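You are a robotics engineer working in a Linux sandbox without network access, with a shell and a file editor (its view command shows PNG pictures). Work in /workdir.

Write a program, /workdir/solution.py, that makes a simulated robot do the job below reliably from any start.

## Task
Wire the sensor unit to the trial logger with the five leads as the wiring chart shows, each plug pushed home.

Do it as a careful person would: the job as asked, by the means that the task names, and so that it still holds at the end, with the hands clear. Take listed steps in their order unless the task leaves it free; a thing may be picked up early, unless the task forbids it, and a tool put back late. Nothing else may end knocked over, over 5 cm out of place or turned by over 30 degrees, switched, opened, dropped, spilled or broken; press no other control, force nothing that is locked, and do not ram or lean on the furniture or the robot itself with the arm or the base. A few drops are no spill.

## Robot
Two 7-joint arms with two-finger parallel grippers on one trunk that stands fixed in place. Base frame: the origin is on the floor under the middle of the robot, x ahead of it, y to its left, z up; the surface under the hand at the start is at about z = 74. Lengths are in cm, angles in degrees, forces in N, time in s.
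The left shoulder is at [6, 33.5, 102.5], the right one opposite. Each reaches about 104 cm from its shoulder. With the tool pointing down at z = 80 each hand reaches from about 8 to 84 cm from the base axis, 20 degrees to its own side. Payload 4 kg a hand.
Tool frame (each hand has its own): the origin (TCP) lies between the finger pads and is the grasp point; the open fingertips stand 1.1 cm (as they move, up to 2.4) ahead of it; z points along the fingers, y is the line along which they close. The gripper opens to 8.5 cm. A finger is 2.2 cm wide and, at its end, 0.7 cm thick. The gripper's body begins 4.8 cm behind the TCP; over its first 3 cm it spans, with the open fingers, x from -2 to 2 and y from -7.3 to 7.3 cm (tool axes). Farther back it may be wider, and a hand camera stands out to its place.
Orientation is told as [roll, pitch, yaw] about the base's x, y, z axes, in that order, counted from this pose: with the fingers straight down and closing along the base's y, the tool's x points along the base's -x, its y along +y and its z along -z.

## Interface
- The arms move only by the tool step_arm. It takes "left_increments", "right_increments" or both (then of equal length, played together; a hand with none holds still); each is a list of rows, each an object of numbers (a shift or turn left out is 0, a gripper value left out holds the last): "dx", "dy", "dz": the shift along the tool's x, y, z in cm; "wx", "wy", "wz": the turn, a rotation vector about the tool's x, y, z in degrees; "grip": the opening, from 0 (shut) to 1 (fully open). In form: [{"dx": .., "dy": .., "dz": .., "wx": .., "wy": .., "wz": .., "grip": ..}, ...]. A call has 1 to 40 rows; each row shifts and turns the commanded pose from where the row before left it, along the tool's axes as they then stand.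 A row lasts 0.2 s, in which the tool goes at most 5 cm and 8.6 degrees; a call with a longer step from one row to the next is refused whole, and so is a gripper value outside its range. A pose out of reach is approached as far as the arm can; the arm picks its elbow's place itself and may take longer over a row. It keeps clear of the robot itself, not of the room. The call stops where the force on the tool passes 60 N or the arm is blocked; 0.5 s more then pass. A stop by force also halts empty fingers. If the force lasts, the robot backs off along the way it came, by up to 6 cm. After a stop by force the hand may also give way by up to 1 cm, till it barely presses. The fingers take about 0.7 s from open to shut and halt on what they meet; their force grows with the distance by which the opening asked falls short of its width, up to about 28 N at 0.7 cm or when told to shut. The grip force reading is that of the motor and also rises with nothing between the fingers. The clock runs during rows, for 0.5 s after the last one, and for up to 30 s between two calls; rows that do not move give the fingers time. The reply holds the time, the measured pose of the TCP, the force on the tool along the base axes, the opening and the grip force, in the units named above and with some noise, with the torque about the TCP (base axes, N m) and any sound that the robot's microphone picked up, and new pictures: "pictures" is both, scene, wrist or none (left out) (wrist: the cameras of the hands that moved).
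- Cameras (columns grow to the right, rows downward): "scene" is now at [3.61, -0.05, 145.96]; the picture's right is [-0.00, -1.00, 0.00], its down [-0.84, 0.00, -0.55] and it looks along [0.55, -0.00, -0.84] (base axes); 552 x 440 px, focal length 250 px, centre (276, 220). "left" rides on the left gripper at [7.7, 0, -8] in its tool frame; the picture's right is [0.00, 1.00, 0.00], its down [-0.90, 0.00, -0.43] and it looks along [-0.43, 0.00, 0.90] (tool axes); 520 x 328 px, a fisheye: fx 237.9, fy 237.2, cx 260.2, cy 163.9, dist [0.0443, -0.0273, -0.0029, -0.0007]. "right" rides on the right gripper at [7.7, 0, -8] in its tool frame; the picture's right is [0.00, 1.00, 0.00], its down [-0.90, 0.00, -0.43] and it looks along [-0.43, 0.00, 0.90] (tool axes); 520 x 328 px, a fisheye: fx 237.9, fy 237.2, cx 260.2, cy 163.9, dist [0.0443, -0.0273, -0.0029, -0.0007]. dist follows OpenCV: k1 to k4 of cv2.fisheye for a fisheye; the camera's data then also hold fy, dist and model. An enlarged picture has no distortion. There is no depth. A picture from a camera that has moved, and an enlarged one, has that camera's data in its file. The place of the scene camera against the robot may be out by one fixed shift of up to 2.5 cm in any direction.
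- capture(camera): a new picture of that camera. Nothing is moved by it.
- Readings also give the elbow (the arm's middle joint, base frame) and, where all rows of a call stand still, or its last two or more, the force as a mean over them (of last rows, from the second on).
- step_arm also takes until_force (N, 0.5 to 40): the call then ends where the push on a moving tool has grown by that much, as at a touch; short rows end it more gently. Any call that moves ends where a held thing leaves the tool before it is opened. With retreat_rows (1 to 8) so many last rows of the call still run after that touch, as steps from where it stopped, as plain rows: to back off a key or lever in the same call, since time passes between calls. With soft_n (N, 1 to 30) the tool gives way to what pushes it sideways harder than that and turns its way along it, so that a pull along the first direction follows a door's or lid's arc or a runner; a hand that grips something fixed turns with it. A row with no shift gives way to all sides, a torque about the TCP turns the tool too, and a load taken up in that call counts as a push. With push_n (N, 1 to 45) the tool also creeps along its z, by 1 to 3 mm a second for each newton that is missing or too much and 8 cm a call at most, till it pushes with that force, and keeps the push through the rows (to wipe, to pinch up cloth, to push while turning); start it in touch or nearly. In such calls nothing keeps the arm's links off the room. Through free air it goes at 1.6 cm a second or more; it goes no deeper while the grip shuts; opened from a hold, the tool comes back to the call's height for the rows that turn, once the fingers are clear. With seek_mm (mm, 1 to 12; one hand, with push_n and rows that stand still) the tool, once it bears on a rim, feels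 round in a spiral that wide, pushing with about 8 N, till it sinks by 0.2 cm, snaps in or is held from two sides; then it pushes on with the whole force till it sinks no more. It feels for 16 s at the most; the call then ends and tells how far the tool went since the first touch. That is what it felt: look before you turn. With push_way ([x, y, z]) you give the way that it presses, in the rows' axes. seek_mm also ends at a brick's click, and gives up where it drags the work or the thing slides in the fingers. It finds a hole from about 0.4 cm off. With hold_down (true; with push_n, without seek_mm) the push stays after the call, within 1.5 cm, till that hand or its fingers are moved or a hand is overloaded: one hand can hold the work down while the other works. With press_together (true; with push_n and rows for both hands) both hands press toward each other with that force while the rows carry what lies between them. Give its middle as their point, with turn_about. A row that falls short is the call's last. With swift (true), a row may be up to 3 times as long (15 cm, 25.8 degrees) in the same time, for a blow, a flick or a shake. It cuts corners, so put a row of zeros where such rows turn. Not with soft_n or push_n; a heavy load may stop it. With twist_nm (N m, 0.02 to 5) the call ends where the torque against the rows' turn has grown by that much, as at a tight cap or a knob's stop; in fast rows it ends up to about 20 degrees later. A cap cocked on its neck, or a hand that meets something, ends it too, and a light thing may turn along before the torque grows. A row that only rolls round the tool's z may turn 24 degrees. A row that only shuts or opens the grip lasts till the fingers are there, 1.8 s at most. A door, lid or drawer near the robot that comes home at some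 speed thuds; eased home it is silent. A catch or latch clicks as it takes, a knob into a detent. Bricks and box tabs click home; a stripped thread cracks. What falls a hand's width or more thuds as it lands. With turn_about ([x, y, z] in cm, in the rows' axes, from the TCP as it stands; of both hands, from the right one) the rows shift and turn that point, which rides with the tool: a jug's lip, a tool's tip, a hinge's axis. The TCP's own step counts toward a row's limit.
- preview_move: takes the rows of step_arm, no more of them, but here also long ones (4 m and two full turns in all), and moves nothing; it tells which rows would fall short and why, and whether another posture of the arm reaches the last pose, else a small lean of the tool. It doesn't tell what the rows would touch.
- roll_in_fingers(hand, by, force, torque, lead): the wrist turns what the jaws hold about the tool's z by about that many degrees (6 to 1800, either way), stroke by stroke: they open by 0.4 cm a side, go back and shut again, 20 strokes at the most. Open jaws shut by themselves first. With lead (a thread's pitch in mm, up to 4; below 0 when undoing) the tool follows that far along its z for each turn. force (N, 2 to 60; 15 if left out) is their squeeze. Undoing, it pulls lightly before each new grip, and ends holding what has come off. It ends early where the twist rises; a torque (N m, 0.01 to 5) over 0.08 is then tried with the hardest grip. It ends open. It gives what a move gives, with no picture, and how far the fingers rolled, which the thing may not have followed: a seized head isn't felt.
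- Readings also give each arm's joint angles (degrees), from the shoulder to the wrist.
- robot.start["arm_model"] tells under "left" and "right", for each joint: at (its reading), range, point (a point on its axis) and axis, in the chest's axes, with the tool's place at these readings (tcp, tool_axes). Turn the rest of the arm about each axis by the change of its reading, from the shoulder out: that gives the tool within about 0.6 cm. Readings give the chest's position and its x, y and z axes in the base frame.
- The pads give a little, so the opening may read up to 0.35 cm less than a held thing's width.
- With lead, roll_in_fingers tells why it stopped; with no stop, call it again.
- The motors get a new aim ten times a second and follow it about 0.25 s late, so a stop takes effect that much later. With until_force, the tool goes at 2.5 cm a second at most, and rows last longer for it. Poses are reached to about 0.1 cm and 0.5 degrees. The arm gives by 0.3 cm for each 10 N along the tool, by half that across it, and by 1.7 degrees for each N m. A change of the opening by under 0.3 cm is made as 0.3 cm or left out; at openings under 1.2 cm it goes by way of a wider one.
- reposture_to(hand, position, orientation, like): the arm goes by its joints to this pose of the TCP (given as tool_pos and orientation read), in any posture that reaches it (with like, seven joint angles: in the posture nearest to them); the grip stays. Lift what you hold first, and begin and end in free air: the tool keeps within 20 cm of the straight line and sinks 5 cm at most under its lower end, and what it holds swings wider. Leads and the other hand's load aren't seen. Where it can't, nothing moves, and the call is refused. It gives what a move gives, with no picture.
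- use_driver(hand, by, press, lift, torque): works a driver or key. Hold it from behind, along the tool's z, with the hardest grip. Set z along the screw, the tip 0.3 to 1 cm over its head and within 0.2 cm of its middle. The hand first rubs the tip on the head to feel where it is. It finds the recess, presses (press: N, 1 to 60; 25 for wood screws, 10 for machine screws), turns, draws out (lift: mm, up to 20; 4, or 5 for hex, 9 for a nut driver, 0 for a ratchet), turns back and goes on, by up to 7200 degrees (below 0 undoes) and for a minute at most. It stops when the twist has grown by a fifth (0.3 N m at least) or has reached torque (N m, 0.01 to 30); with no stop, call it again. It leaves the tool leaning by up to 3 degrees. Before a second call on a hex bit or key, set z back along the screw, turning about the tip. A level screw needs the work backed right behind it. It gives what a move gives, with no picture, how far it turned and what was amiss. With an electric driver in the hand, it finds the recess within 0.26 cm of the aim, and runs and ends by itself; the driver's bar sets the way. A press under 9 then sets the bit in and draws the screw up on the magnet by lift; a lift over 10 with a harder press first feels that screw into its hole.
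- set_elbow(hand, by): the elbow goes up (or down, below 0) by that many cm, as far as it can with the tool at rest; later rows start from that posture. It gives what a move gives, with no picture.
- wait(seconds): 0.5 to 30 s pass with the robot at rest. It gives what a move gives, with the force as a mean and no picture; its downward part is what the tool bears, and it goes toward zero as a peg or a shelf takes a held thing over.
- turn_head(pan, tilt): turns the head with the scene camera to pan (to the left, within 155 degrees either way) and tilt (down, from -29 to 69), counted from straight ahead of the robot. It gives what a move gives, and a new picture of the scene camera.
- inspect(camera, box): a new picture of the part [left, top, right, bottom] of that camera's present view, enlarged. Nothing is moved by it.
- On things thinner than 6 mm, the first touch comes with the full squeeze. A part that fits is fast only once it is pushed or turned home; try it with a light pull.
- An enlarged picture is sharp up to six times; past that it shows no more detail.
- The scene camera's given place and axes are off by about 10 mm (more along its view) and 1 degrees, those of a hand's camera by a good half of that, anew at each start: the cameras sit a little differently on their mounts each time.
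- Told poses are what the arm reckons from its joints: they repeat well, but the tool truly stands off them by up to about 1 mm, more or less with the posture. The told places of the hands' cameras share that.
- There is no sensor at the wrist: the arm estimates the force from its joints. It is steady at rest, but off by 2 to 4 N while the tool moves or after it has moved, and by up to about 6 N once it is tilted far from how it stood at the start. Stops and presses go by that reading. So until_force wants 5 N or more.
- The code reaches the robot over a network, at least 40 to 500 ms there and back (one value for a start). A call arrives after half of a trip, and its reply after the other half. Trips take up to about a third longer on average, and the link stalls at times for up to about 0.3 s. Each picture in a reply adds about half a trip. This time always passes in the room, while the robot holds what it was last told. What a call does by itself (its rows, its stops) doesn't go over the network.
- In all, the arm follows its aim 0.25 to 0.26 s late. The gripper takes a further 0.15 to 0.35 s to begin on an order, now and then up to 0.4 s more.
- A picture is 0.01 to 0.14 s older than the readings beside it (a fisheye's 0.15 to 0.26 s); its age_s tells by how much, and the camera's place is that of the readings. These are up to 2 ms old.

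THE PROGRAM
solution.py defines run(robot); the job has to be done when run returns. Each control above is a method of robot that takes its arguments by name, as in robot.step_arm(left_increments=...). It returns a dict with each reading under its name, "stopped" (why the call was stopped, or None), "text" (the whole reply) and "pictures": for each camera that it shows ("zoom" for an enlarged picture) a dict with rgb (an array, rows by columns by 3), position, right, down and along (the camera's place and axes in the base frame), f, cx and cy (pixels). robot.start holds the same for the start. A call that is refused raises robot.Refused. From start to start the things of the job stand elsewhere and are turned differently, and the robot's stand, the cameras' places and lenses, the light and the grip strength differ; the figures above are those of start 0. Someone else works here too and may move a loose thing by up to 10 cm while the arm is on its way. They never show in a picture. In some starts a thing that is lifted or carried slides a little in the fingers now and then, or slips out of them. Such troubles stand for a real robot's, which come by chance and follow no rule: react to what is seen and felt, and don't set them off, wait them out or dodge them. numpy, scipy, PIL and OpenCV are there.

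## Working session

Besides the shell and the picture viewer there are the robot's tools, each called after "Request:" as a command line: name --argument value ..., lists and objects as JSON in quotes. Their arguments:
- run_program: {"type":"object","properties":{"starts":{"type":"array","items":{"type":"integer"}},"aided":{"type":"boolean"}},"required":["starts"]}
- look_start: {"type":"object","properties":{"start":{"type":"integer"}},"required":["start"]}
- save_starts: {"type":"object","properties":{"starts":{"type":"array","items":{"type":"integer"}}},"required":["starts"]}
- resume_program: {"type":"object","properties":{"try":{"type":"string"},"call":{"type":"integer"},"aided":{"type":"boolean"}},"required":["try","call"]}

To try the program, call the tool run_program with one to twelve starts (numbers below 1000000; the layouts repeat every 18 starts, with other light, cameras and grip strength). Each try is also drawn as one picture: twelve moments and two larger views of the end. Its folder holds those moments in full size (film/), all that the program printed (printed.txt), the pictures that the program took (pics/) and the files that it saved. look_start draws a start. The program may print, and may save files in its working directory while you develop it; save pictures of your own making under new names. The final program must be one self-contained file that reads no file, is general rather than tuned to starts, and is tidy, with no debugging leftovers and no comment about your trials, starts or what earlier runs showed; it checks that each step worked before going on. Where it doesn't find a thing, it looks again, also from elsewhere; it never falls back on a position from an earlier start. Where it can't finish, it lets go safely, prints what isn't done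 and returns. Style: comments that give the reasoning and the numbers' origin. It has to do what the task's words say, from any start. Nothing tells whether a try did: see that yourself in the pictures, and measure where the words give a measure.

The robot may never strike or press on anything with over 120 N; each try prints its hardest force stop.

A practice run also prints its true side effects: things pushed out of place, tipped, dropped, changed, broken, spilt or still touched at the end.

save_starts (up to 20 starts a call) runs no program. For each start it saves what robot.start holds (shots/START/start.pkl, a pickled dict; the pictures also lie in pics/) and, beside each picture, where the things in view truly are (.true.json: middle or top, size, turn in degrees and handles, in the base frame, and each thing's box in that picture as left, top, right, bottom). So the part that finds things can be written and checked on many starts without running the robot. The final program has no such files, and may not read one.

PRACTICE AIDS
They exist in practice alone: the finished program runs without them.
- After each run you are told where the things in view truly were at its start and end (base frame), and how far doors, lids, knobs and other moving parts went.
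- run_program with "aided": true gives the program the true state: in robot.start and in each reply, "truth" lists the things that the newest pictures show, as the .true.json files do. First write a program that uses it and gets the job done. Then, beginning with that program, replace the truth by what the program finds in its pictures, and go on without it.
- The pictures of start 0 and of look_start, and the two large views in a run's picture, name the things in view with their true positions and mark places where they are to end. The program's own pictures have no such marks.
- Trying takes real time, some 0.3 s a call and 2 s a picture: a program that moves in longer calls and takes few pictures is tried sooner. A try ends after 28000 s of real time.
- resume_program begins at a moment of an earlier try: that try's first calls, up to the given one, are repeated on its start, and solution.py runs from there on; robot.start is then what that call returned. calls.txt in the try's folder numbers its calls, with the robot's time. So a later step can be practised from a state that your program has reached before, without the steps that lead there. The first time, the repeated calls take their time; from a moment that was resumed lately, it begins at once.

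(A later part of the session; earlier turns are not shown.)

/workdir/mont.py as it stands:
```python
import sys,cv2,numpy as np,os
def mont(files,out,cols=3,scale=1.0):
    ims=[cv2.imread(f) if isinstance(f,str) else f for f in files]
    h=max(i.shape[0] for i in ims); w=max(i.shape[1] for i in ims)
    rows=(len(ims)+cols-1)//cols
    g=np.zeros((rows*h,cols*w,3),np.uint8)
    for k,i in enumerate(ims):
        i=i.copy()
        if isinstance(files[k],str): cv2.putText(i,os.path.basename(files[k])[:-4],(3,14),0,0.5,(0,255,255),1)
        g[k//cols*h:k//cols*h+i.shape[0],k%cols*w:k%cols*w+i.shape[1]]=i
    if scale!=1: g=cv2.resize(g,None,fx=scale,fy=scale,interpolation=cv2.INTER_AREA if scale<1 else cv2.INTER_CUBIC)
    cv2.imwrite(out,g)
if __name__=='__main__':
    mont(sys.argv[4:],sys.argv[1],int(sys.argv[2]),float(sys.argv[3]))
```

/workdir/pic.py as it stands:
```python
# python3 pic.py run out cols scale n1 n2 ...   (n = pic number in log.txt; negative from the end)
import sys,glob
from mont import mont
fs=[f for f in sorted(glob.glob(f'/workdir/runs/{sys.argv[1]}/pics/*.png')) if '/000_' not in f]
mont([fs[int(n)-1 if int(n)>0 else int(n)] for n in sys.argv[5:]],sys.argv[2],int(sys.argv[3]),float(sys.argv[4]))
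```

Request:
run_program --starts '[0,1,2,3,5,6,7,8,12,13,14,15]' --aided true

```text
start 0: the program ran to its end; ended at 880 s after 457 calls; force stops 0; side effects: none; picture: runs/016_start0/film.png
truly, at the start (base frame, cm): red lead middle [47.8, -4.7, 74.3]; red plug middle [54.2, 19.1, 74.7], turned 151.0 degrees; red plug middle [45.8, -29.5, 74.7], turned -3.0 degrees; blue lead middle [55.8, -4.4, 74.3]; blue plug middle [60.9, 19.9, 74.7], turned 169.0 degrees; blue plug middle [51.1, -28.8, 74.7], turned -11.0 degrees; yellow lead middle [46.7, 15.3, 74.3]; yellow plug middle [51.2, 39.6, 74.7], turned 169.0 degrees; yellow plug middle [42.9, -9.2, 74.7], turned -8.0 degrees; green lead middle [56.7, 8.0, 74.4]; green plug middle [55.6, 32.9, 74.7], turned -177.0 degrees; green plug middle [59.3, -16.7, 74.7], turned 8.0 degrees; white lead middle [48.0, 6.0, 74.5]; white plug middle [46.9, 30.4, 74.7], turned -175.0 degrees; white plug middle [44.1, -18.3, 74.7], turned -10.0 degrees; sensor unit middle [71.6, 17.1, 76.4], turned -92.0 degrees
truly, at the end (base frame, cm): red lead middle [76.9, 10.5, 88.5]; red plug middle [71.9, 25.1, 79.4], turned -48.0 degrees; red plug middle [71.8, -4.0, 79.4], turned 159.0 degrees; blue lead middle [73.9, 9.9, 83.2]; blue plug middle [71.8, 21.1, 79.4], turned -103.0 degrees; blue plug middle [72.8, -0.1, 79.4], turned 174.0 degrees; yellow lead middle [71.8, -0.1, 85.0]; yellow plug middle [71.6, 17.1, 79.4], turned 0.0 degrees; yellow plug middle [69.9, -11.7, 79.4], turned 132.0 degrees; green lead middle [75.8, -0.7, 87.4]; green plug middle [71.5, 13.1, 79.4], turned 7.0 degrees; green plug middle [68.9, -15.6, 79.4], turned 175.0 degrees; white lead middle [78.4, -1.6, 84.5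]; white plug middle [71.4, 9.1, 79.4], turned -8.0 degrees; white plug middle [70.8, -7.9, 79.4], turned 141.0 degrees
[np.float64(-0.03979095425430046), np.float64(-0.030150168299215352), np.float64(-0.008336525954831586), np.float64(0.028967452205861832), np.float64(0.039793386392190655)]
[np.float64(0.08158405933725987), np.float64(0.037896391558561504), np.float64(0.12779044421408514), np.float64(0.15348612605843925), np.float64(0.11161720201624803)]

start 1: the program ran to its end; ended at 1035 s after 531 calls; force stops 0; side effects: lg sensor was pushed out of place; picture: runs/016_start1/film.png
truly, at the start (base frame, cm): red lead middle [36.3, -16.6, 74.3]; red plug middle [36.3, 8.3, 74.7], turned 179.0 degrees; red plug middle [36.3, -41.5, 74.7], turned 0.0 degrees; blue lead middle [46.5, -7.6, 74.3]; blue plug middle [45.8, 16.2, 74.7], turned 17.0 degrees; blue plug middle [47.3, -31.1, 74.7], turned -157.0 degrees; yellow lead middle [26.7, -13.4, 74.3]; yellow plug middle [28.0, 11.4, 74.7], turned 177.0 degrees; yellow plug middle [25.5, -38.3, 74.7], turned -2.0 degrees; green lead middle [45.2, 1.2, 74.4]; green plug middle [42.0, 25.9, 74.7], turned -173.0 degrees; green plug middle [48.5, -23.4, 74.7], turned 8.0 degrees; white lead middle [33.3, -5.8, 74.3]; white plug middle [32.7, 18.9, 74.7], turned 3.0 degrees; white plug middle [27.4, -29.5, 74.8], turned 136.0 degrees; sensor unit middle [56.0, 8.2, 76.4], turned -97.0 degrees
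truly, at the end (base frame, cm): red lead middle [66.5, -19.6, 86.5]; red plug middle [59.6, -25.8, 79.4], turned -179.0 degrees; blue lead middle [57.2, -11.7, 82.8]; blue plug middle [60.2, -21.9, 79.8], turned -177.0 degrees; yellow lead middle [59.3, -23.1, 85.2]; yellow plug middle [58.4, -33.7, 79.4], turned 123.0 degrees; green lead middle [55.3, -20.2, 83.1]; green plug middle [50.4, 2.0, 75.2], turned 177.0 degrees; green plug middle [57.8, -37.7, 79.4], turned -16.0 degrees; white lead middle [59.5, -24.5, 82.9]; white plug middle [53.4, -11.1, 79.4], turned -55.0 degrees; white plug middle [59.0, -29.8, 79.4], turned 168.0 degrees; trial logger middle [59.0, -29.8, 76.4], turned -99.0 degrees
nothing to do
[None, None, None, None, None]
[np.float64(0.1680444065938218), np.float64(0.40309969828264514), np.float64(-0.047146034394486946), np.float64(-0.08492520701048534), np.float64(-0.03019624237587948)]

start 2: the program ran to its end; ended at 633 s after 387 calls; force stops 0; side effects: none; picture: runs/016_start2/film.png
truly, at the start (base frame, cm): red lead middle [40.8, 10.3, 74.3]; red plug middle [40.0, 35.1, 74.7], turned -179.0 degrees; red plug middle [41.6, -14.6, 74.7], turned 2.0 degrees; blue lead middle [53.5, 11.5, 74.3]; blue plug middle [55.0, 36.4, 74.7], turned 176.0 degrees; blue plug middle [52.1, -13.3, 74.7], turned -3.0 degrees; yellow lead middle [31.5, 9.5, 74.3]; yellow plug middle [30.5, 34.4, 74.7], turned -178.0 degrees; yellow plug middle [32.4, -15.4, 74.7], turned 3.0 degrees; green lead middle [48.3, -1.5, 74.3]; green plug middle [44.9, 23.2, 74.7], turned -173.0 degrees; green plug middle [51.7, -26.1, 74.7], turned 8.0 degrees; white lead middle [35.6, -4.8, 74.3]; white plug middle [34.5, 20.0,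 74.7], turned -178.0 degrees; white plug middle [36.8, -29.7, 74.7], turned 3.0 degrees; trial logger middle [64.4, -6.8, 76.4], turned -81.0 degrees
truly, at the end (base frame, cm): red lead middle [65.6, 13.8, 88.7]; red plug middle [60.1, 26.2, 79.4], turned 78.0 degrees; red plug middle [63.7, -2.8, 79.4], turned -166.0 degrees; blue lead middle [59.6, 13.4, 84.0]; blue plug middle [59.9, 22.2, 79.4], turned 58.0 degrees; blue plug middle [63.1, 1.1, 79.4], turned -160.0 degrees; yellow lead middle [67.7, 3.2, 87.0]; yellow plug middle [59.8, 18.2, 79.4], turned -13.0 degrees; yellow plug middle [65.0, -10.7, 79.4], turned 148.0 degrees; green lead middle [67.6, 0.0, 88.1]; green plug middle [59.6, 14.2, 79.4], turned -6.0 degrees; green plug middle [65.6, -14.7, 79.4], turned 150.0 degrees; white lead middle [68.7, 5.4, 86.8]; white plug middle [59.4, 10.2, 79.4], turned -7.0 degrees; white plug middle [64.4, -6.8, 79.4], turned -161.0 degrees
[np.float64(0.07529943461888422), np.float64(0.016997498581417858), np.float64(0.0036115500072355644), np.float64(-0.03154425593582744), np.float64(-0.06149868395107205)]
[np.float64(-0.024777832264277322), np.float64(-0.026772730251892085), np.float64(-0.039778965260325094), np.float64(-0.0684958996046987), np.float64(-0.4979553730712496)]

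start 3: the program ran to its end; ended at 736 s after 414 calls; force stops 0; side effects: none; picture: runs/016_start3/film.png
truly, at the start (base frame, cm): red lead middle [28.9, -1.2, 74.3]; red plug middle [29.4, 23.7, 74.7], turned 179.0 degrees; red plug middle [28.5, -26.1, 74.7], turned -1.0 degrees; blue lead middle [49.7, 2.6, 74.3]; blue plug middle [49.1, 27.5, 74.7], turned -179.0 degrees; blue plug middle [50.4, -22.3, 74.7], turned 2.0 degrees; yellow lead middle [25.0, 13.7, 74.3]; yellow plug middle [24.1, 38.6, 74.7], turned -178.0 degrees; yellow plug middle [26.0, -11.1, 74.7], turned 3.0 degrees; green lead middle [44.1, 15.7, 74.3]; green plug middle [48.6, 40.2, 74.7], turned 169.0 degrees; green plug middle [39.6, -8.8, 74.7], turned -10.0 degrees; white lead middle [31.9, 14.6, 74.3]; white plug middle [30.0, 39.4, 74.7], turned -176.0 degrees; white plug middle [33.8, -10.2, 74.7], turned 5.0 degrees; trial logger middle [59.2, -2.5, 76.4], turned -86.0 degrees
truly, at the end (base frame, cm): red lead middle [62.2, 18.1, 88.3]; red plug middle [57.4, 31.2, 79.4], turned 46.0 degrees; red plug middle [59.0, 1.5, 79.4], turned -168.0 degrees; blue lead middle [63.5, 17.8, 89.4]; blue plug middle [57.5, 27.3, 79.4], turned 34.0 degrees; blue plug middle [58.7, 5.5, 79.7], turned 180.0 degrees; yellow lead middle [25.0, 13.8, 74.3]; yellow plug middle [24.0, 38.6, 74.7], turned 29.0 degrees; yellow plug middle [25.9, -11.1, 74.7], turned 25.0 degrees; green lead middle [55.9, 2.0, 80.2]; green plug middle [57.7, 19.2, 79.4], turned 3.0 degrees; green plug middle [53.0, -20.1, 74.8], turned -157.0 degrees; white lead middle [65.1, 9.5, 88.0]; white plug middle [57.8, 15.3, 79.4], turned 32.0 degrees; white plug middle [59.3, -2.5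, 79.4], turned -178.0 degrees; sensor unit middle [57.6, 23.2, 76.4], turned -88.0 degrees
the white plug is no longer there
nothing to do
[np.float64(0.012320395993342004), np.float64(-0.033434155782316566), None, np.float64(-0.09811602699602417), np.float64(-0.11762289502387091)]
[np.float64(-0.027105429478154974), np.float64(0.29830593586818566), None, None, np.float64(-0.05855819317251587)]

start 5: the program ran to its end; ended at 781 s after 463 calls; force stops 0; side effects: none; picture: runs/016_start5/film.png
truly, at the start (base frame, cm): red lead middle [36.1, 11.9, 74.3]; red plug middle [34.8, 36.7, 74.7], turned 4.0 degrees; red plug middle [36.1, -13.0, 74.7], turned 5.0 degrees; blue lead middle [45.0, 14.1, 74.3]; blue plug middle [44.5, 39.0, 74.7], turned -179.0 degrees; blue plug middle [45.5, -10.8, 74.7], turned 2.0 degrees; yellow lead middle [26.6, 3.1, 74.3]; yellow plug middle [27.1, 28.0, 74.7], turned 178.0 degrees; yellow plug middle [26.1, -21.8, 74.7], turned -1.0 degrees; green lead middle [48.3, 5.0, 74.3]; green plug middle [47.5, 29.8, 74.7], turned -179.0 degrees; green plug middle [49.1, -19.9, 74.7], turned 2.0 degrees; white lead middle [34.0, 0.6, 74.3]; white plug middle [34.2, 25.5, 74.7], turned 179.0 degrees; white plug middle [33.9, -24.3, 74.7], turned 0.0 degrees; trial logger middle [56.4, -2.8, 76.4], turned -88.0 degrees
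truly, at the end (base frame, cm): red lead middle [60.8, 17.3, 88.5]; red plug middle [56.7, 31.1, 79.4], turned 4.0 degrees; red plug middle [56.2, 1.2, 79.4], turned -174.0 degrees; blue lead middle [61.7, 18.6, 88.6]; blue plug middle [56.4, 27.1, 79.4], turned 24.0 degrees; blue plug middle [56.1, 5.2, 79.4], turned -171.0 degrees; yellow lead middle [61.0, 6.9, 87.6]; yellow plug middle [56.0, 23.1, 79.4], turned -14.0 degrees; yellow plug middle [56.5, -6.8, 79.4], turned 145.0 degrees; green lead middle [60.6, 5.8, 87.9]; green plug middle [55.6, 19.1, 79.4], turned 22.0 degrees; green plug middle [56.6, -10.8, 79.4], turned -175.0 degrees; white lead middle [63.3, 7.0, 87.2]; white plug middle [55.3, 15.2, 79.4], turned -31.0 degrees; white plug middle [56.4, -2.8, 79.4], turned -171.0 degrees; sensor unit middle [56.0, 23.1, 76.4], turned -95.0 degrees
[np.float64(-0.008659560125892085), np.float64(-0.03521811526057661), np.float64(-0.03327033340832486), np.float64(-0.07233888260920196), np.float64(-0.08280658606629743)]
[np.float64(-0.019589311929962605), np.float64(-0.051481353401996444), np.float64(0.020641112172114617), np.float64(0.029271335884772043), np.float64(0.03292637168212309)]

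start 6: the program ran to its end; ended at 1326 s after 692 calls; force stops 0; side effects: lg sensor was pushed out of place; picture: runs/016_start6/film.png
truly, at the start (base frame, cm): red lead middle [44.9, -5.0, 74.3]; red plug middle [45.5, 19.7, 74.7], turned 0.0 degrees; red plug middle [43.1, -29.7, 74.7], turned 178.0 degrees; blue lead middle [56.0, -2.2, 74.3]; blue plug middle [55.2, 22.7, 74.7], turned -179.0 degrees; blue plug middle [56.9, -27.0, 74.7], turned 2.0 degrees; yellow lead middle [36.8, 6.1, 74.3]; yellow plug middle [37.2, 30.9, 74.7], turned 179.0 degrees; yellow plug middle [36.5, -18.8, 74.7], turned 0.0 degrees; green lead middle [61.6, 15.5, 74.3]; green plug middle [65.0, 40.2, 74.7], turned 169.0 degrees; green plug middle [58.1, -9.1, 74.7], turned -6.0 degrees; white lead middle [45.3, 6.3, 74.3]; white plug middle [41.3, 30.8, 74.7], turned -173.0 degrees; white plug middle [48.3, -18.4, 74.7], turned 1.0 degrees; trial logger middle [67.2, -6.8, 76.4], turned -89.0 degrees
truly, at the end (base frame, cm): red lead middle [64.7, 4.1, 82.2]; red plug middle [54.2, -2.9, 79.7], turned 127.0 degrees; red plug middle [70.0, -3.1, 79.4], turned 172.0 degrees; blue lead middle [54.6, -6.6, 77.8]; blue plug middle [38.6, -14.0, 74.7], turned 20.0 degrees; blue plug middle [70.7, 0.8, 79.4], turned 159.0 degrees; yellow lead middle [66.5, 2.3, 88.8]; yellow plug middle [58.6, 3.8, 79.6], turned 157.0 degrees; yellow plug middle [68.5, -11.0, 79.4], turned 124.0 degrees; green lead middle [59.2, -5.1, 79.4]; green plug middle [60.8, 7.1, 79.6], turned 121.0 degrees; green plug middle [67.8, -14.9, 79.4], turned 55.0 degrees; white lead middle [67.2, 4.7, 91.5]; white plug middle [63.0, 10.5, 79.5], turned 137.0 degrees;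 white plug middle [69.3, -7.0, 79.4], turned -178.0 degrees
the fingers came down on something
the fingers came down on something
the fingers came down on something
the fingers came down on something
the box is not where it was
the box is not where it was
[None, None, None, None, None]
[np.float64(0.031467078239174384), np.float64(0.004904446363369175), np.float64(-0.011273778860044104), np.float64(-0.09194789558989669), np.float64(0.025728523594821695)]

start 7: the program ran to its end; ended at 739 s after 418 calls; force stops 0; side effects: none; picture: runs/016_start7/film.png
truly, at the start (base frame, cm): red lead middle [36.2, 3.3, 74.3]; red plug middle [35.2, 28.2, 74.7], turned -178.0 degrees; red plug middle [37.1, -21.6, 74.7], turned 3.0 degrees; blue lead middle [48.5, 14.7, 74.3]; blue plug middle [48.5, 39.6, 74.8], turned 15.0 degrees; blue plug middle [48.1, -10.2, 74.7], turned 179.0 degrees; yellow lead middle [25.7, 12.2, 74.3]; yellow plug middle [24.8, 37.1, 74.7], turned -178.0 degrees; yellow plug middle [26.7, -12.6, 74.7], turned 3.0 degrees; green lead middle [45.7, 1.5, 74.3]; green plug middle [41.9, 26.1, 74.7], turned -172.0 degrees; green plug middle [49.6, -23.1, 74.7], turned 9.0 degrees; white lead middle [31.6, 4.0, 74.3]; white plug middle [30.3, 28.9, 74.7], turned -177.0 degrees; white plug middle [32.9, -20.8, 74.7], turned 4.0 degrees; sensor unit middle [54.6, 22.1, 76.4], turned -83.0 degrees
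truly, at the end (base frame, cm): red lead middle [59.5, 17.3, 87.5]; red plug middle [53.4, 30.0, 79.4], turned 38.0 degrees; red plug middle [55.7, 1.1, 79.4], turned -166.0 degrees; blue lead middle [60.5, 18.1, 85.8]; blue plug middle [53.9, 26.1, 79.4], turned -88.0 degrees; blue plug middle [55.4, 5.1, 79.4], turned -77.0 degrees; yellow lead middle [25.7, 12.2, 74.3]; yellow plug middle [24.8, 37.1, 74.7], turned -178.0 degrees; yellow plug middle [26.7, -12.6, 74.7], turned 3.0 degrees; green lead middle [61.3, 4.4, 82.9]; green plug middle [55.0, 18.1, 79.4], turned 53.0 degrees; green plug middle [56.7, -10.8, 79.4], turned 169.0 degrees; white lead middle [58.1, 1.3, 82.8]; white plug middle [55.6, 14.2, 79.4], turned 19.0 degrees; white plug middle [56.0, -2.9, 79.4], turned 143.0 degrees; sensor unit middle [54.5, 22.1, 76.4], turned -82.0 degrees
nothing to do
[np.float64(-0.0036428121556468795), np.float64(-0.05895249926115298), np.float64(1.1587350038149111), np.float64(-0.11051993626678325), np.float64(-0.1310606296255088)]
[np.float64(-0.012220981604670555), np.float64(-0.024305971628223233), np.float64(1.1779059035727357), np.float64(-0.08745991301296385), np.float64(-0.018164905325022573)]

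start 8: the program ran to its end; ended at 1194 s after 602 calls; force stops 0; side effects: lg logger was pushed out of place; picture: runs/016_start8/film.png
truly, at the start (base frame, cm): red lead middle [46.1, -6.6, 74.3]; red plug middle [42.3, 18.0, 74.7], turned 1.0 degrees; red plug middle [49.2, -31.4, 74.7], turned -173.0 degrees; blue lead middle [58.1, -1.5, 74.2]; blue plug middle [54.6, 23.2, 74.7], turned -172.0 degrees; blue plug middle [61.8, -26.1, 75.0], turned 53.0 degrees; yellow lead middle [31.9, 2.7, 74.3]; yellow plug middle [31.2, 27.6, 74.7], turned -179.0 degrees; yellow plug middle [32.7, -22.2, 74.7], turned 2.0 degrees; green lead middle [50.3, 14.2, 74.3]; green plug middle [48.3, 39.0, 74.7], turned -176.0 degrees; green plug middle [52.4, -10.6, 74.7], turned 5.0 degrees; white lead middle [43.5, 13.9, 74.3]; white plug middle [43.5, 38.8, 74.7], turned 180.0 degrees; white plug middle [43.5, -10.9, 74.7], turned 0.0 degrees; trial logger middle [62.7, -9.5, 76.5], turned -92.0 degrees
truly, at the end (base frame, cm): red lead middle [54.3, 14.4, 81.5]; red plug middle [62.6, 24.5, 79.4], turned 11.0 degrees; red plug middle [54.3, 2.0, 79.5], turned 48.0 degrees; blue lead middle [54.2, 17.7, 78.9]; blue plug middle [62.7, 20.5, 79.4], turned 104.0 degrees; blue plug middle [52.2, 3.4, 79.6], turned -64.0 degrees; yellow lead middle [59.9, 6.1, 85.6]; yellow plug middle [62.8, 16.5, 79.4], turned 19.0 degrees; yellow plug middle [48.9, 7.9, 79.5], turned 52.0 degrees; green lead middle [55.6, 13.1, 77.4]; green plug middle [60.7, 11.5, 79.6], turned 82.0 degrees; green plug middle [38.0, 12.1, 75.4], turned -102.0 degrees; white lead middle [49.8, 10.2, 78.7]; white plug middle [63.0, 8.5, 79.4], turned -1.0 degrees; white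 plug middle [32.6, 3.2, 74.7], turned -30.0 degrees
the blue plug is not in the fingers
the left arm did not get where it was sent
nothing to do
[np.float64(0.10011214545916403), np.float64(0.03712684474243133), np.float64(0.07560523120073981), np.float64(1.1760311698606358), np.float64(0.031201515113764344)]
[None, None, None, None, None]

start 12: the program ran to its end; ended at 689 s after 375 calls; force stops 0; side effects: none; picture: runs/016_start12/film.png
truly, at the start (base frame, cm): red lead middle [35.5, 10.5, 74.3]; red plug middle [37.0, 35.4, 74.7], turned 174.0 degrees; red plug middle [34.9, -14.4, 74.7], turned -1.0 degrees; blue lead middle [44.9, 18.6, 74.3]; blue plug middle [45.2, 43.5, 74.7], turned 179.0 degrees; blue plug middle [44.7, -6.3, 74.7], turned 0.0 degrees; yellow lead middle [33.3, 24.6, 74.3]; yellow plug middle [38.2, 49.0, 74.7], turned 168.0 degrees; yellow plug middle [28.5, 0.2, 74.7], turned -11.0 degrees; green lead middle [41.0, 9.6, 74.3]; green plug middle [42.5, 34.4, 74.7], turned 176.0 degrees; green plug middle [39.6, -15.3, 74.7], turned -3.0 degrees; white lead middle [28.4, 13.6, 74.3]; white plug middle [30.3, 38.4, 74.7], turned 175.0 degrees; white plug middle [26.6, -11.2, 74.7], turned -4.0 degrees; sensor unit middle [56.6, 26.7, 76.4], turned -94.0 degrees
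truly, at the end (base frame, cm): red lead middle [62.6, 21.1, 87.2]; red plug middle [57.3, 34.7, 79.4], turned 11.0 degrees; red plug middle [57.6, 5.6, 79.4], turned 172.0 degrees; blue lead middle [63.6, 22.1, 88.5]; blue plug middle [56.9, 30.7, 79.4], turned 44.0 degrees; blue plug middle [58.7, 9.4, 79.4], turned 173.0 degrees; yellow lead middle [61.6, 11.2, 86.9]; yellow plug middle [56.6, 26.7, 79.4], turned 15.0 degrees; yellow plug middle [55.4, -2.1, 79.4], turned 143.0 degrees; green lead middle [57.7, 6.8, 85.7]; green plug middle [56.3, 22.7, 79.4], turned -7.0 degrees; green plug middle [54.3, -6.0, 79.4], turned 138.0 degrees; white lead middle [47.3, 6.8, 78.7]; white plug middle [56.0, 18.7, 79.4], turned -1.0 degrees; white plug middle [27.0, -3.8, 74.7], turned 119.0 degrees; sensor unit middle [56.6, 26.7, 76.4], turned -94.0 degrees
nothing to do
[np.float64(0.03360847001822265), np.float64(0.005971682976266379), np.float64(0.017057008682840546), np.float64(-0.01288496641281256), np.float64(-0.010905360704498435)]
[np.float64(-0.5395903691100727), np.float64(0.006403410384891117), np.float64(-0.015929257543149333), np.float64(-0.038550933100083284), None]

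start 13: the program ran to its end; ended at 898 s after 500 calls; force stops 0; side effects: none; picture: runs/016_start13/film.png
truly, at the start (base frame, cm): red lead middle [47.1, 0.1, 74.3]; red plug middle [45.1, 24.9, 74.7], turned -176.0 degrees; red plug middle [49.1, -24.7, 74.7], turned 5.0 degrees; blue lead middle [56.2, 9.2, 74.3]; blue plug middle [55.7, 34.2, 74.7], turned 1.0 degrees; blue plug middle [55.8, -15.7, 74.7], turned 178.0 degrees; yellow lead middle [35.0, 16.5, 74.3]; yellow plug middle [34.6, 41.4, 74.7], turned -180.0 degrees; yellow plug middle [35.5, -8.3, 74.7], turned 1.0 degrees; green lead middle [54.6, 0.2, 74.3]; green plug middle [49.9, 24.6, 74.7], turned -169.0 degrees; green plug middle [59.5, -24.2, 74.7], turned 12.0 degrees; white lead middle [40.4, 16.7, 74.3]; white plug middle [40.5, 41.5, 74.7], turned 179.0 degrees; white plug middle [40.3, -8.2, 74.7], turned 0.0 degrees; sensor unit middle [65.8, 22.6, 76.4], turned -84.0 degrees
truly, at the end (base frame, cm): red lead middle [71.2, 15.8, 86.8]; red plug middle [65.0, 30.6, 79.4], turned 8.0 degrees; red plug middle [65.0, 1.5, 79.4], turned -173.0 degrees; blue lead middle [66.5, 19.9, 84.0]; blue plug middle [65.4, 26.6, 79.4], turned 50.0 degrees; blue plug middle [65.0, 5.5, 79.4], turned -170.0 degrees; yellow lead middle [70.5, 8.4, 87.0]; yellow plug middle [65.9, 22.6, 79.4], turned -3.0 degrees; yellow plug middle [65.0, -6.5, 79.4], turned -156.0 degrees; green lead middle [68.8, 5.7, 89.7]; green plug middle [66.3, 18.6, 79.8], turned 13.0 degrees; green plug middle [65.0, -10.5, 79.4], turned -141.0 degrees; white lead middle [71.0, 8.8, 90.0]; white plug middle [66.7, 14.6, 79.4], turned 37.0 degrees; white plug middle [65.0, -2.5,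 79.4], turned -177.0 degrees
the white plug is no longer there
the right arm did not get where it was sent
the right arm did not get where it was sent
[np.float64(0.12232395908611693), np.float64(0.07128940537916151), np.float64(0.08648064883708173), np.float64(0.3859116179615967), np.float64(0.02803094924145455)]
[np.float64(-0.047577208316042174), np.float64(-0.08265125348728475), np.float64(-0.07239524291733801), np.float64(-0.06686939781901913), np.float64(-0.11140359538624978)]

start 14: the program ran to its end; ended at 1101 s after 587 calls; force stops 0; side effects: none; picture: runs/016_start14/film.png
truly, at the start (base frame, cm): red lead middle [46.2, 4.7, 74.3]; red plug middle [46.0, 29.6, 74.7], turned -180.0 degrees; red plug middle [46.4, -20.2, 74.7], turned 1.0 degrees; blue lead middle [57.3, 4.9, 74.3]; blue plug middle [57.9, 29.8, 74.7], turned 178.0 degrees; blue plug middle [56.9, -20.0, 74.7], turned -1.0 degrees; yellow lead middle [40.9, -9.4, 74.3]; yellow plug middle [39.1, 15.5, 74.7], turned -176.0 degrees; yellow plug middle [43.1, -34.2, 74.7], turned 6.0 degrees; green lead middle [54.5, -4.2, 74.3]; green plug middle [53.4, 20.7, 74.7], turned -178.0 degrees; green plug middle [55.7, -29.0, 74.7], turned 3.0 degrees; white lead middle [42.7, 1.1, 74.3]; white plug middle [42.6, 26.0, 74.7], turned 179.0 degrees; white plug middle [43.5, -23.7, 74.7], turned 4.0 degrees; trial logger middle [66.3, -13.1, 76.4], turned -99.0 degrees
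truly, at the end (base frame, cm): red lead middle [71.6, 6.9, 88.4]; red plug middle [67.6, 20.1, 79.4], turned 59.0 degrees; red plug middle [66.9, -9.1, 79.4], turned 169.0 degrees; blue lead middle [64.0, 0.6, 79.2]; blue plug middle [68.2, 16.2, 79.4], turned 152.0 degrees; blue plug middle [56.4, -21.0, 74.7], turned -2.0 degrees; yellow lead middle [72.0, -1.2, 87.8]; yellow plug middle [68.9, 12.2, 79.4], turned 40.0 degrees; yellow plug middle [65.6, -17.0, 79.4], turned -179.0 degrees; green lead middle [71.4, -5.3, 88.6]; green plug middle [69.6, 8.3, 79.4], turned 31.0 degrees; green plug middle [64.9, -21.0, 79.4], turned 176.0 degrees; white lead middle [75.5, -7.3, 85.8]; white plug middle [70.3, 4.3, 79.4], turned 2.0 degrees; white plug middle [66.3, -13.1, 79.4], turned 127.0 degrees
nothing to do
[np.float64(-0.055995227425285066), np.float64(-0.08100838662043941), np.float64(-0.08509878994347275), np.float64(-0.12854388727927812), np.float64(-0.09029417933214745)]
[np.float64(-0.09286226924706398), None, np.float64(-0.14425113269437873), np.float64(-0.18515502608923384), np.float64(-0.11779335443948469)]

start 15: the program ran to its end; ended at 1306 s after 667 calls; force stops 0; side effects: lg sensor was pushed out of place; lg logger was pushed out of place; picture: runs/016_start15/film.png
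truly, at the start (base frame, cm): red lead middle [43.4, -16.3, 74.3]; red plug middle [42.8, 8.5, 74.7], turned -179.0 degrees; red plug middle [44.0, -41.2, 74.7], turned 2.0 degrees; blue lead middle [59.0, -14.7, 74.3]; blue plug middle [53.8, 9.7, 74.7], turned 13.0 degrees; blue plug middle [63.9, -39.1, 74.7], turned -170.0 degrees; yellow lead middle [29.9, -5.7, 74.3]; yellow plug middle [30.3, 19.2, 74.7], turned 179.0 degrees; yellow plug middle [29.5, -30.6, 74.7], turned 1.0 degrees; green lead middle [39.5, -14.8, 74.3]; green plug middle [40.7, 10.1, 74.7], turned 174.0 degrees; green plug middle [39.4, -39.7, 74.7], turned 0.0 degrees; white lead middle [37.0, 0.4, 74.3]; white plug middle [37.3, 25.2, 74.7], turned 177.0 degrees; white plug middle [30.3, -23.1, 74.8], turned 20.0 degrees; sensor unit middle [62.8, 6.9, 76.4], turned -89.0 degrees
truly, at the end (base frame, cm): red lead middle [56.4, 17.9, 83.4]; red plug middle [46.1, 15.8, 79.4], turned 59.0 degrees; red plug middle [59.1, 5.9, 79.5], turned -46.0 degrees; blue lead middle [60.8, -6.8, 74.7]; blue plug middle [40.1, -2.9, 74.7], turned -95.0 degrees; blue plug middle [75.5, -22.3, 74.7], turned -177.0 degrees; yellow lead middle [49.8, 10.0, 80.4]; yellow plug middle [52.6, 20.5, 79.5], turned 110.0 degrees; yellow plug middle [33.0, 6.8, 74.7], turned -95.0 degrees; green lead middle [54.3, 16.5, 82.0]; green plug middle [50.1, 4.1, 75.3], turned 176.0 degrees; green plug middle [65.3, 16.2, 79.5], turned -49.0 degrees; white lead middle [59.8, 13.8, 83.0]; white plug middle [59.0, 25.3, 79.4], turned 135.0 degrees; white plug middle [61.2, 9.3, 79.4], turned -35.0 degrees; sensor unit middle [52.6, 20.6, 76.4], turned 36.0 degrees
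the box is not where it was
the left arm was stopped on its way
the box is not where it was
the box is not where it was
the box is not where it was
the yellow plug sits askew in the fingers
the box is not where it was
[None, None, None, None, None]
[None, None, None, None, None]
```

```bash
cd /workdir && python3 summ.py 016; for s in 1 6 8 15; do echo == $s; grep -n "= track" runs/016_start$s/log.txt | awk '{k=$5 $6; gsub(/[\[\],]/," ",k); split(k,a," "); key=int(a[1]/1.5) "_" int(a[2]/1.5); if(!(key in seen)){seen[key]=1; print}}' | cut -c1-80; done
```

```text
016_start0 t=876 green1R50c87@90 r0.04 SHIFT-green@177 green0R50c102@227 r-0.03 blue1R50c74@343 r-0.00 SHIFT-blue@432 blue0L50c91@479 r-0.01 SHIFT-white@584 white0L50c70@620 r-0.02 SHIFT-white@721 white1L50c105@766 r-0.00 red1R50c68@875 r0.04 SHIFT-red@966 red0L50c87@1009 r-0.00 yellow0L50c58@1103 r-0.01 yellow1L50c107@1178 r-0.02 r-0.04 r-0.03 r-0.01 r0.03 r0.04 r0.08 r0.04 r0.13 r0.15 r0.11 

016_start1 t=1026 red1R60c88@80 r0.05 red0R50c103@162 r-0.04 white0L50c80@272 r0.01 white1L50c102@352 r-0.02 SHIFT-green@460 SHIFT-green@500 blue1R60c74@541 r0.19 SHIFT-blue@637 blue0R50c107@681 r-0.01 yellow0L50c118@792 r-0.03 TIP_BOX@871 SHIFT-green@881 TIP_BOX@918 SHIFT-green@924 yellow1R50c136@961 r0.01 TIP_BOX@1058 SHIFT-green@1072 TIP_BOX@1110 SHIFT-green@1116 SHIFT-green@1211 SHIFT-green@1304 SHIFT-green@1404 green1R60c134@1444 r-0.07 rNone rNone rNone rNone rNone r0.17 r0.40 r-0.05 r-0.08 r-0.03 

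016_start12 t=686 red1R40c91@81 r-0.00 SHIFT-red@169 SHIFT-red@224 red0L50c146@272 r-0.02 yellow0R50c159@371 r-0.04 yellow1L50c91@457 r-0.02 blue1R40c117@564 r-0.00 blue0L60c101@642 r0.03 green0L60c106@737 r-0.02 green1L40c107@813 r-0.01 white0R60c130@916 REF@938 r-0.02 r0.03 r0.01 r0.02 r-0.01 r-0.01 r-0.54 r0.01 r-0.02 r-0.04 rNone 

016_start13 t=895 red1R50c71@81 r0.01 red0L50c121@164 r-0.03 white0L50c66@264 [take the white plug is no longer there@269] [plug_in the white plug is no longer there@274] yellow0L60c86@296 r-0.06 SHIFT-yellow@381 yellow1L50c97@428 r-0.05 white1R40c102@536 r-0.05 white0L40c88@613 r-0.02 SHIFT-blue@757 SHIFT-blue@846 blue1L50c86@884 r-0.03 blue0L50c71@966 r-0.02 green1R40c87@1060 [enter_socket the right arm did not get where it was sent@1087] [plug_in the right arm did not get where it was sent@1097] green1R40c86@1114 [enter_socket the right arm did not get where it was sent@1141] REF@1144 [plug_in the right arm did not get where it was sent@1154] SHIFT-green@1172 green1R40c86@1204 r-0.05 green0L50c83@1278 r0.38 r0.36 r0.32 r0.12 r0.07 r0.09 r0.39 r0.03 r-0.05 r-0.08 r-0.07 r-0.07 r-0.11 

016_start14 t=1089 white0L50c66@81 r0.01 SHIFT-white@171 white1L50c94@220 r-0.01 yellow1R50c61@331 r0.07 yellow0R50c101@413 r0.03 red1R50c77@530 r-0.02 red0R50c111@609 r0.01 SHIFT-blue@726 SHIFT-blue@767 SHIFT-blue@812 SHIFT-green@857 green1R40c91@899 r2.16 r0.04 SHIFT-green@999 SHIFT-green@1049 SHIFT-green@1099 SHIFT-green@1149 SHIFT-green@1203 SHIFT-green@1257 SHIFT-green@1315 SHIFT-green@1373 SHIFT-blue@1431 SHIFT-green@1479 blue0R50c99@1536 r0.01 green0R50c101@1624 r0.03 r-0.06 r-0.08 r-0.09 r-0.13 r-0.09 r-0.09 rNone r-0.14 r-0.19 r-0.12 

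016_start15 t=1302 TIP_BOX@80 SHIFT-blue@86 TIP_BOX@131 SHIFT-blue@138 red1R50c72@190 r-0.05 TIP_BOX@273 SHIFT-blue@285 SHIFT-red@334 SHIFT-red@389 red0R50c90@438 r-0.02 green1R60c105@546 r-0.07 SHIFT-green@631 green0R50c86@678 r-0.02 white0L50c71@787 r-0.02 white1L40c118@867 r-0.14 TIP_BOX@967 SHIFT-blue@984 heard: pop@1004 yellow1L50c120@1024 [enter_socket the box is not where it was@1051] [plug_in the box is not where it was@1065] yellow0L50c104@1089 r-0.06 yellow1L40c114@1166 heard: thud | stoppe@1191 [plug_in the left arm was stopped on its way@1200] SHIFT-yellow@1219 yellow1L50c99@1262 [enter_socket the box is not where it was@1296] [plug_in the box is not where it was@1315] SHIFT-yellow@1333 yellow1L40c100@1380 [enter_socket the box is not where it was@1414] [plug_in the box is not where it was@1433] SHIFT-yellow@1451 yellow1L40c108@1501 [enter_socket the box is not where it was@1538] [plug_in the box is not where it was@1557] yellow1L40c121@1583 [measure_hold the yellow plug sits askew in the fingers@1604] [plug_in the yellow plug sits askew in the fingers@1614] SHIFT-yellow@1641 SHIFT-blue@1700 blue1L50c123@1733 [enter_socket the box is not where it was@1759] [plug_in the box is not where it was@1774] rNone rNone rNone rNone rNone rNone rNone rNone rNone rNone 

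016_start2 t=631 white1R50c62@82 r-0.05 white0R50c108@165 r-0.02 yellow0L60c86@277 r-0.01 yellow1L50c99@358 r-0.04 red1R50c86@469 r0.01 red0R50c115@548 r-0.04 blue1L50c95@657 r-0.01 blue0R40c131@739 r0.03 green0L50c91@849 r-0.02 green1L50c101@924 r-0.04 r0.08 r0.02 r0.00 r-0.03 r-0.06 r-0.02 r-0.03 r-0.04 r-0.07 r-0.50 

016_start3 t=734 white0L60c99@83 [take the white plug is no longer there@88] [plug_in the white plug is no longer there@93] red1R50c71@119 r-0.01 SHIFT-red@206 red0L50c136@257 r-0.05 white1R40c99@356 r0.05 white0R50c108@433 r-0.03 SHIFT-blue@593 SHIFT-green@636 green0L60c83@670 r-0.03 green1L50c99@747 rNone SHIFT-blue@919 SHIFT-blue@1010 SHIFT-blue@1101 blue1L50c97@1133 r0.24 blue0L60c99@1213 r0.04 r0.01 r-0.03 rNone r-0.10 r-0.12 r-0.03 r0.30 rNone rNone r-0.06 

016_start5 t=780 white1R50c72@79 r-0.01 SHIFT-white@165 white0R50c101@217 r0.02 red1R40c92@326 r-0.02 red0L50c135@404 r-0.03 blue1R40c100@501 r-0.06 blue0L60c104@576 r0.01 SHIFT-green@722 SHIFT-green@808 SHIFT-green@899 SHIFT-green@991 green1L50c109@1032 r-0.01 yellow0L60c110@1171 r-0.01 yellow1L50c95@1247 r-0.06 SHIFT-green@1359 green0R40c123@1400 r-0.05 r-0.01 r-0.04 r-0.03 r-0.07 r-0.08 r-0.02 r-0.05 r0.02 r0.03 r0.03 

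016_start6 t=1323 TIP_BOX@80 SHIFT-green@87 TIP_BOX@135 SHIFT-green@142 TIP_BOX@190 SHIFT-green@196 white0L50c66@242 r-0.02 white1L50c109@326 r-0.02 red1R50c63@436 r-0.02 red0R50c110@517 r0.08 TIP_BOX@628 SHIFT-green@642 yellow0L50c75@683 r0.00 yellow1L50c97@762 r-0.03 SHIFT-green@874 green0L40c85@912 r-0.01 SHIFT-green@1014 green1L40c121@1060 r-0.01 blue1R40c116@1171 r0.08 blue0L50c92@1248 [take the fingers came down on something@1262] [plug_in the fingers came down on something@1272] blue0L50c91@1287 [take the fingers came down on something@1301] [plug_in the fingers came down on something@1311] SHIFT-blue@1328 blue0L50c114@1369 [take the fingers came down on something@1387] [plug_in the fingers came down on something@1401] SHIFT-blue@1421 blue0L50c109@1462 [take the fingers came down on something@1478] [plug_in the fingers came down on something@1490] SHIFT-blue@1508 blue0L50c128@1549 [enter_socket the box is not where it was@1586] [plug_in the box is not where it was@1609] blue0L50c105@1624 [enter_socket the box is not where it was@1662] [plug_in the box is not where it was@1686] SHIFT-blue@1702 blue0R50c76@1748 rNone rNone rNone rNone rNone rNone r0.03 r0.00 r-0.01 r-0.09 r0.03 

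016_start7 t=736 red1R50c73@80 r-0.01 red0R50c121@161 r0.06 white0L50c82@272 r-0.05 white1L50c100@351 r-0.03 SHIFT-blue@463 SHIFT-green@504 green1R50c78@542 r-0.01 green0R50c101@617 r-0.05 SHIFT-blue@728 TIP_BOX@762 SHIFT-blue@768 SHIFT-blue@818 TIP_BOX@849 SHIFT-blue@855 blue1R50c90@892 r-0.02 blue0R50c119@967 r-0.05 r-0.00 r-0.06 r1.16 r-0.11 r-0.13 r-0.01 r-0.02 r1.18 r-0.09 r-0.02 

016_start8 t=1185 TIP_BOX@80 SHIFT-blue@86 TIP_BOX@136 SHIFT-blue@142 TIP_BOX@186 SHIFT-blue@192 TIP_BOX@236 SHIFT-blue@242 yellow1R50c82@294 r-0.01 yellow0R50c98@375 r-0.01 SHIFT-blue@543 SHIFT-green@598 SHIFT-blue@690 SHIFT-green@746 SHIFT-blue@844 SHIFT-green@908 red1R40c117@959 r-0.05 red0L50c115@1039 r-0.02 SHIFT-white@1154 SHIFT-blue@1252 SHIFT-green@1310 blue1R40c123@1359 rNone SHIFT-blue@1457 blue0R40c131@1503 heard: thud@1530 [enter_socket the blue plug is not in the fingers@1536] [plug_in the blue plug is not in the fingers@1556] blue0L40c112@1582 [enter_socket the left arm did not get where it was sent@1618] [plug_in the left arm did not get where it was sent@1635] blue0L50c77@1656 r-0.02 white0L50c59@1754 r-0.04 green0L40c96@1858 r-0.81 r0.10 r0.04 r0.08 r1.18 r0.03 rNone rNone rNone rNone rNone 

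== 1
61:  = track [<box [56.02, 8.31, 78.8] -97.0> 0.98]
62:  = track [<box [57.23, -17.2, 78.76] -92.4> 0.98]
909:  = track [<box [63.11, 28.43, 78.8] -88.1> 0.31]
910:  = track [<box [59.01, -29.73, 78.87] -98.4> 0.67]
952:  = track [<box [64.89, 28.24, 78.8] -88.0> 0.31]
== 6
61:  = track [<box [65.18, 18.13, 78.87] -89.9> 0.97]
62:  = track [<box [67.28, -6.94, 79.01] -88.3> 0.98]
116:  = track [<box [63.59, 17.81, 78.87] -94.4> 0.96]
171:  = track [<box [62.38, 17.76, 78.87] -97.5> 0.96]
225:  = track [<box [60.35, 18.56, 78.87] -86.3> 0.94]
670:  = track [<box [59.62, 17.55, 78.87] -81.7> 0.82]
901:  = track [<box [56.25, 17.28, 78.89] -55.1> 0.79]
940:  = track [<box [54.35, 12.78, 78.89] -29.2> 0.66]
1052:  = track [<box [67.55, -6.98, 78.84] -88.9> 0.72]
1102:  = track [<box [69.35, -7.06, 78.84] -99.7> 0.53]
1163:  = track [<box [58.21, 9.15, 78.9] -28.5> 0.23]
1241:  = track [<box [57.18, -2.22, 78.9] -28.2> 0.24]
1586:  = track [<box [60.37, 4.74, 78.9] -26.5> 0.21]
1617:  = track [<box [59.31, 12.47, 78.9] -35.4> 0.25]
1662:  = track [<box [67.52, 4.97, 78.9] -10.3> 0.22]
1782:  = track [<box [50.2, -9.47, 78.9] -44.8> 0.26]
1826:  = track [<box [66.26, -22.01, 78.9] -11.2> 0.33]
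== 8
61:  = track [<box [62.74, 16.33, 78.82] -88.9> 0.97]
62:  = track [<box [62.71, -9.47, 78.93] -91.9> 0.98]
121:  = track [<box [61.32, -8.81, 78.82] -96.1> 0.94]
221:  = track [<box [55.25, -11.04, 78.82] -111.2> 0.96]
361:  = track [<box [53.91, -10.71, 78.94] -112.7> 0.86]
580:  = track [<box [49.9, -10.44, 78.94] -131.5> 0.88]
728:  = track [<box [48.67, -8.77, 78.94] -143.9> 0.90]
1391:  = track [<box [48.68, -4.09, 78.99] -175.6> 0.49]
1492:  = track [<box [49.62, -2.46, 79.21] -185.9> 0.78]
1565:  = track [<box [50.21, 4.0, 79.21] -216.2> 0.75]
1613:  = track [<box [41.65, 26.64, 78.85] -76.4> 0.73]
1614:  = track [<box [44.15, 27.5, 78.85] -78.2> 0.13]
1645:  = track [<box [69.81, -6.45, 79.21] -246.5> 1.00]
1646:  = track [<box [66.72, -6.13, 79.21] -242.7> 0.01]
1744:  = track [<box [83.09, -21.66, 79.21] -269.7> 1.00]
1745:  = track [<box [80.42, -24.08, 79.21] -272.7> 0.00]
1823:  = track [<box [95.95, -27.64, 79.21] -271.1> 1.00]
1824:  = track [<box [93.22, -30.0, 79.21] -274.1> 0.00]
1943:  = track [<box [106.03, -48.26, 79.21] -271.1> 1.00]
1944:  = track [<box [103.22, -50.69, 79.21] -274.3> 0.07]
== 15
61:  = track [<box [62.87, 6.9, 78.71] -88.9> 0.95]
62:  = track [<box [59.32, -18.36, 78.86] -86.8> 0.96]
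116:  = track [<box [57.78, -18.43, 78.8] -92.5> 0.95]
168:  = track [<box [56.14, -18.86, 78.8] -100.3> 0.94]
315:  = track [<box [54.02, -19.19, 78.8] -107.8> 0.88]
571:  = track [<box [53.98, -19.18, 78.8] -107.5> 0.74]
1013:  = track [<box [65.25, 30.97, 78.73] -57.2> 0.53]
1015:  = track [<box [72.25, -18.59, 78.8] -91.8> 0.22]
1051:  = track [<box [28.64, -19.99, 78.8] -134.0> 0.23]
1073:  = track [<box [63.11, 34.33, 78.73] -58.0> 0.73]
1075:  = track [<box [62.41, -1.7, 78.8] -97.9> 0.21]
1158:  = track [<box [72.27, -17.5, 78.8] -91.8> 0.21]
1208:  = track [<box [62.03, 34.2, 78.74] -52.3> 0.64]
1210:  = track [<box [72.15, -22.78, 78.8] -91.8> 0.22]
1296:  = track [<box [69.5, -21.95, 78.8] -84.4> 0.19]
1323:  = track [<box [42.42, 22.18, 78.74] -29.6> 0.19]
1324:  = track [<box [61.47, -6.11, 78.8] -101.0> 0.20]
1371:  = track [<box [44.08, 24.25, 78.74] -49.1> 0.20]
1414:  = track [<box [28.64, -18.91, 78.8] -135.5> 0.23]
1538:  = track [<box [29.06, -22.93, 78.8] -126.5> 0.19]
1565:  = track [<box [52.5, 10.96, 78.74] -65.7> 0.20]
1725:  = track [<box [70.86, -1.53, 78.8] -92.3> 0.19]
1759:  = track [<box [51.13, -1.71, 78.8] -121.9> 0.21]
1783:  = track [<box [57.0, 2.44, 78.8] -121.9> 0.21]
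```

```bash
cd /workdir && sed -n 68,118p runs/016_start8/log.txt | grep -v "true\|   end" | cut -c1-190; python3 pic.py 016_start8 v/a.png 2 1.0 16 18 22 24
```

```text
>> try_freeing [[<blue [61.67, -25.35, 74.72] az-80.0 el0.0> 1]]
>> plan_shift [<blue [61.67, -25.35, 74.72] az-80.0 el0.0> <blue [55.43, -25.82, 74.72] az-89.2 el0.0> [right]]
  = plan_shift [11.83 right <blue [0.0, 0.0, 2.05] az0.0 el0.0> [-16,51,-50,73,-142,-73,66]]
>> tip_box [left [67.22,-5.72,81.56,-211.87,-20.0] [17,55,-40,58,-140,-57,-22] [1.0,-0.03,0.0]]
   #47 step t111.3 l [42.0,54.02,101.96] o28.0,-65.1 F[-1.7,0.2,0.6] w0.0/25.3 q[-43,27,-48,93,-136,-86,51] 
   #48 repo t115.9 l [67.21,-5.72,90.59] o-20.3,-32.0 F[-0.2,1.6,-0.4] w0.0/24.8 q[16,56,-41,59,-138,-58,-22] 
   #49 step t117.3 l [67.2,-5.71,82.11] o-19.8,-32.1 F[-0.7,-0.2,0.1] w0.0/25.2 q[16,61,-38,63,-134,-49,-26] 
   #50 step t120.4 l [68.81,-5.58,79.78] o-19.6,-31.4 F[-2.2,0.5,1.5] w0.0/25.2 q[16,64,-38,60,-134,-48,-25] 
   #51 inspect scene pic19
>> shift [<blue [61.67, -25.35, 74.72] az-80.0 el0.0> <blue [55.43, -25.82, 74.72] az-89.2 el0.0> [11.83 right <blue [0.0, 0.0, 2.05] az0.0 el0.0> [-16,51,-50,73,-142,-73,66]] 0.30]
>> take [right [-16,51,-50,73,-142,-73,66] <blue [0.0, 0.0, 2.05] az0.0 el0.0> <blue [61.67, -25.35, 74.72] az-80.0 el0.0> 2.20]
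   #52 repo t123.7 r [61.68,-25.47,89.84] o-0.1,99.8 F[-0.3,-0.1,-0.2] w8.51/0.0 q[-16,51,-51,73,-141,-74,66] 
   #53 step t124.9 r [61.15,-22.35,83.75] o0.1,100.4 F[-0.3,0.6,0.3] w5.51/0.1 q[-13,55,-48,77,-138,-66,60] 
   #55 capture right pic20
  = fit_plug [<blue [61.51, -25.09, 74.68] az-82.0 el1.3> 1.00]
   #56 step t128.4 r [61.49,-25.08,78.85] o0.1,97.9 F[0.4,0.4,0.3] w2.21/0.2 q[-15,59,-46,79,-135,-61,59] 
   #57 step t130.0 r [61.5,-25.08,76.69] o0.1,98.0 F[0.6,0.3,0.4] w2.21/0.0 q[-14,60,-45,80,-134,-59,58] 
   #58 step t131.3 r [61.51,-25.1,76.73] o0.1,98.0 F[0.8,0.2,0.6] w1.39/34.8 q[-14,60,-45,80,-134,-59,58] 
  = take [61.51,-25.09,76.73,-81.98,0.0]
   #59 step t134.8 r [55.54,-25.52,78.24] o-0.4,91.0 F[2.9,6.4,-3.3] w1.39/34.9 q[-18,54,-45,93,-135,-52,47] 
   #60 step t136.1 r [55.46,-25.83,77.02] o0.0,90.8 F[2.7,6.0,0.0] w1.39/34.8 q[-17,54,-42,94,-135,-50,46] 
   #61 step t138.3 r [55.51,-25.71,77.03] o-0.3,90.5 F[0.4,0.8,-0.2] w3.53/0.0 q[-17,54,-43,94,-135,-50,46] 
>> rest [right]
   #62 step t139.8 r [55.4,-26.06,87.95] o0.2,90.6 F[0.3,1.1,-0.2] w3.53/0.1 q[-20,45,-50,88,-143,-64,52] 
   #63 repo t142.1 r [41.97,-54.05,102.01] o27.9,64.9 F[1.3,0.2,-0.2] w3.53/0.1 q[-44,27,-49,93,-136,-87,50] 
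   #64 step t144.6 l [67.41,-5.74,80.42] o-20.5,-32.2 F[3.3,1.2,-2.4] w0.0/25.1 q[16,62,-37,64,-133,-46,-28] 
   #65 step t146.0 l [66.9,-5.86,90.43] o-19.6,-32.0 F[0.2,-0.1,-0.7] w0.0/25.1 q[16,56,-43,58,-137,-59,-23] 
>> rest [left]
   #66 repo t150.6 l [41.94,53.97,102.02] o28.0,-65.1 F[0.6,-1.3,1.5] w0.0/24.7 q[-44,28,-51,94,-135,-87,50] 
  = try_freeing True
  = step True
>> look []
   #67 inspect scene pic21
   #68 inspect scene pic22
```

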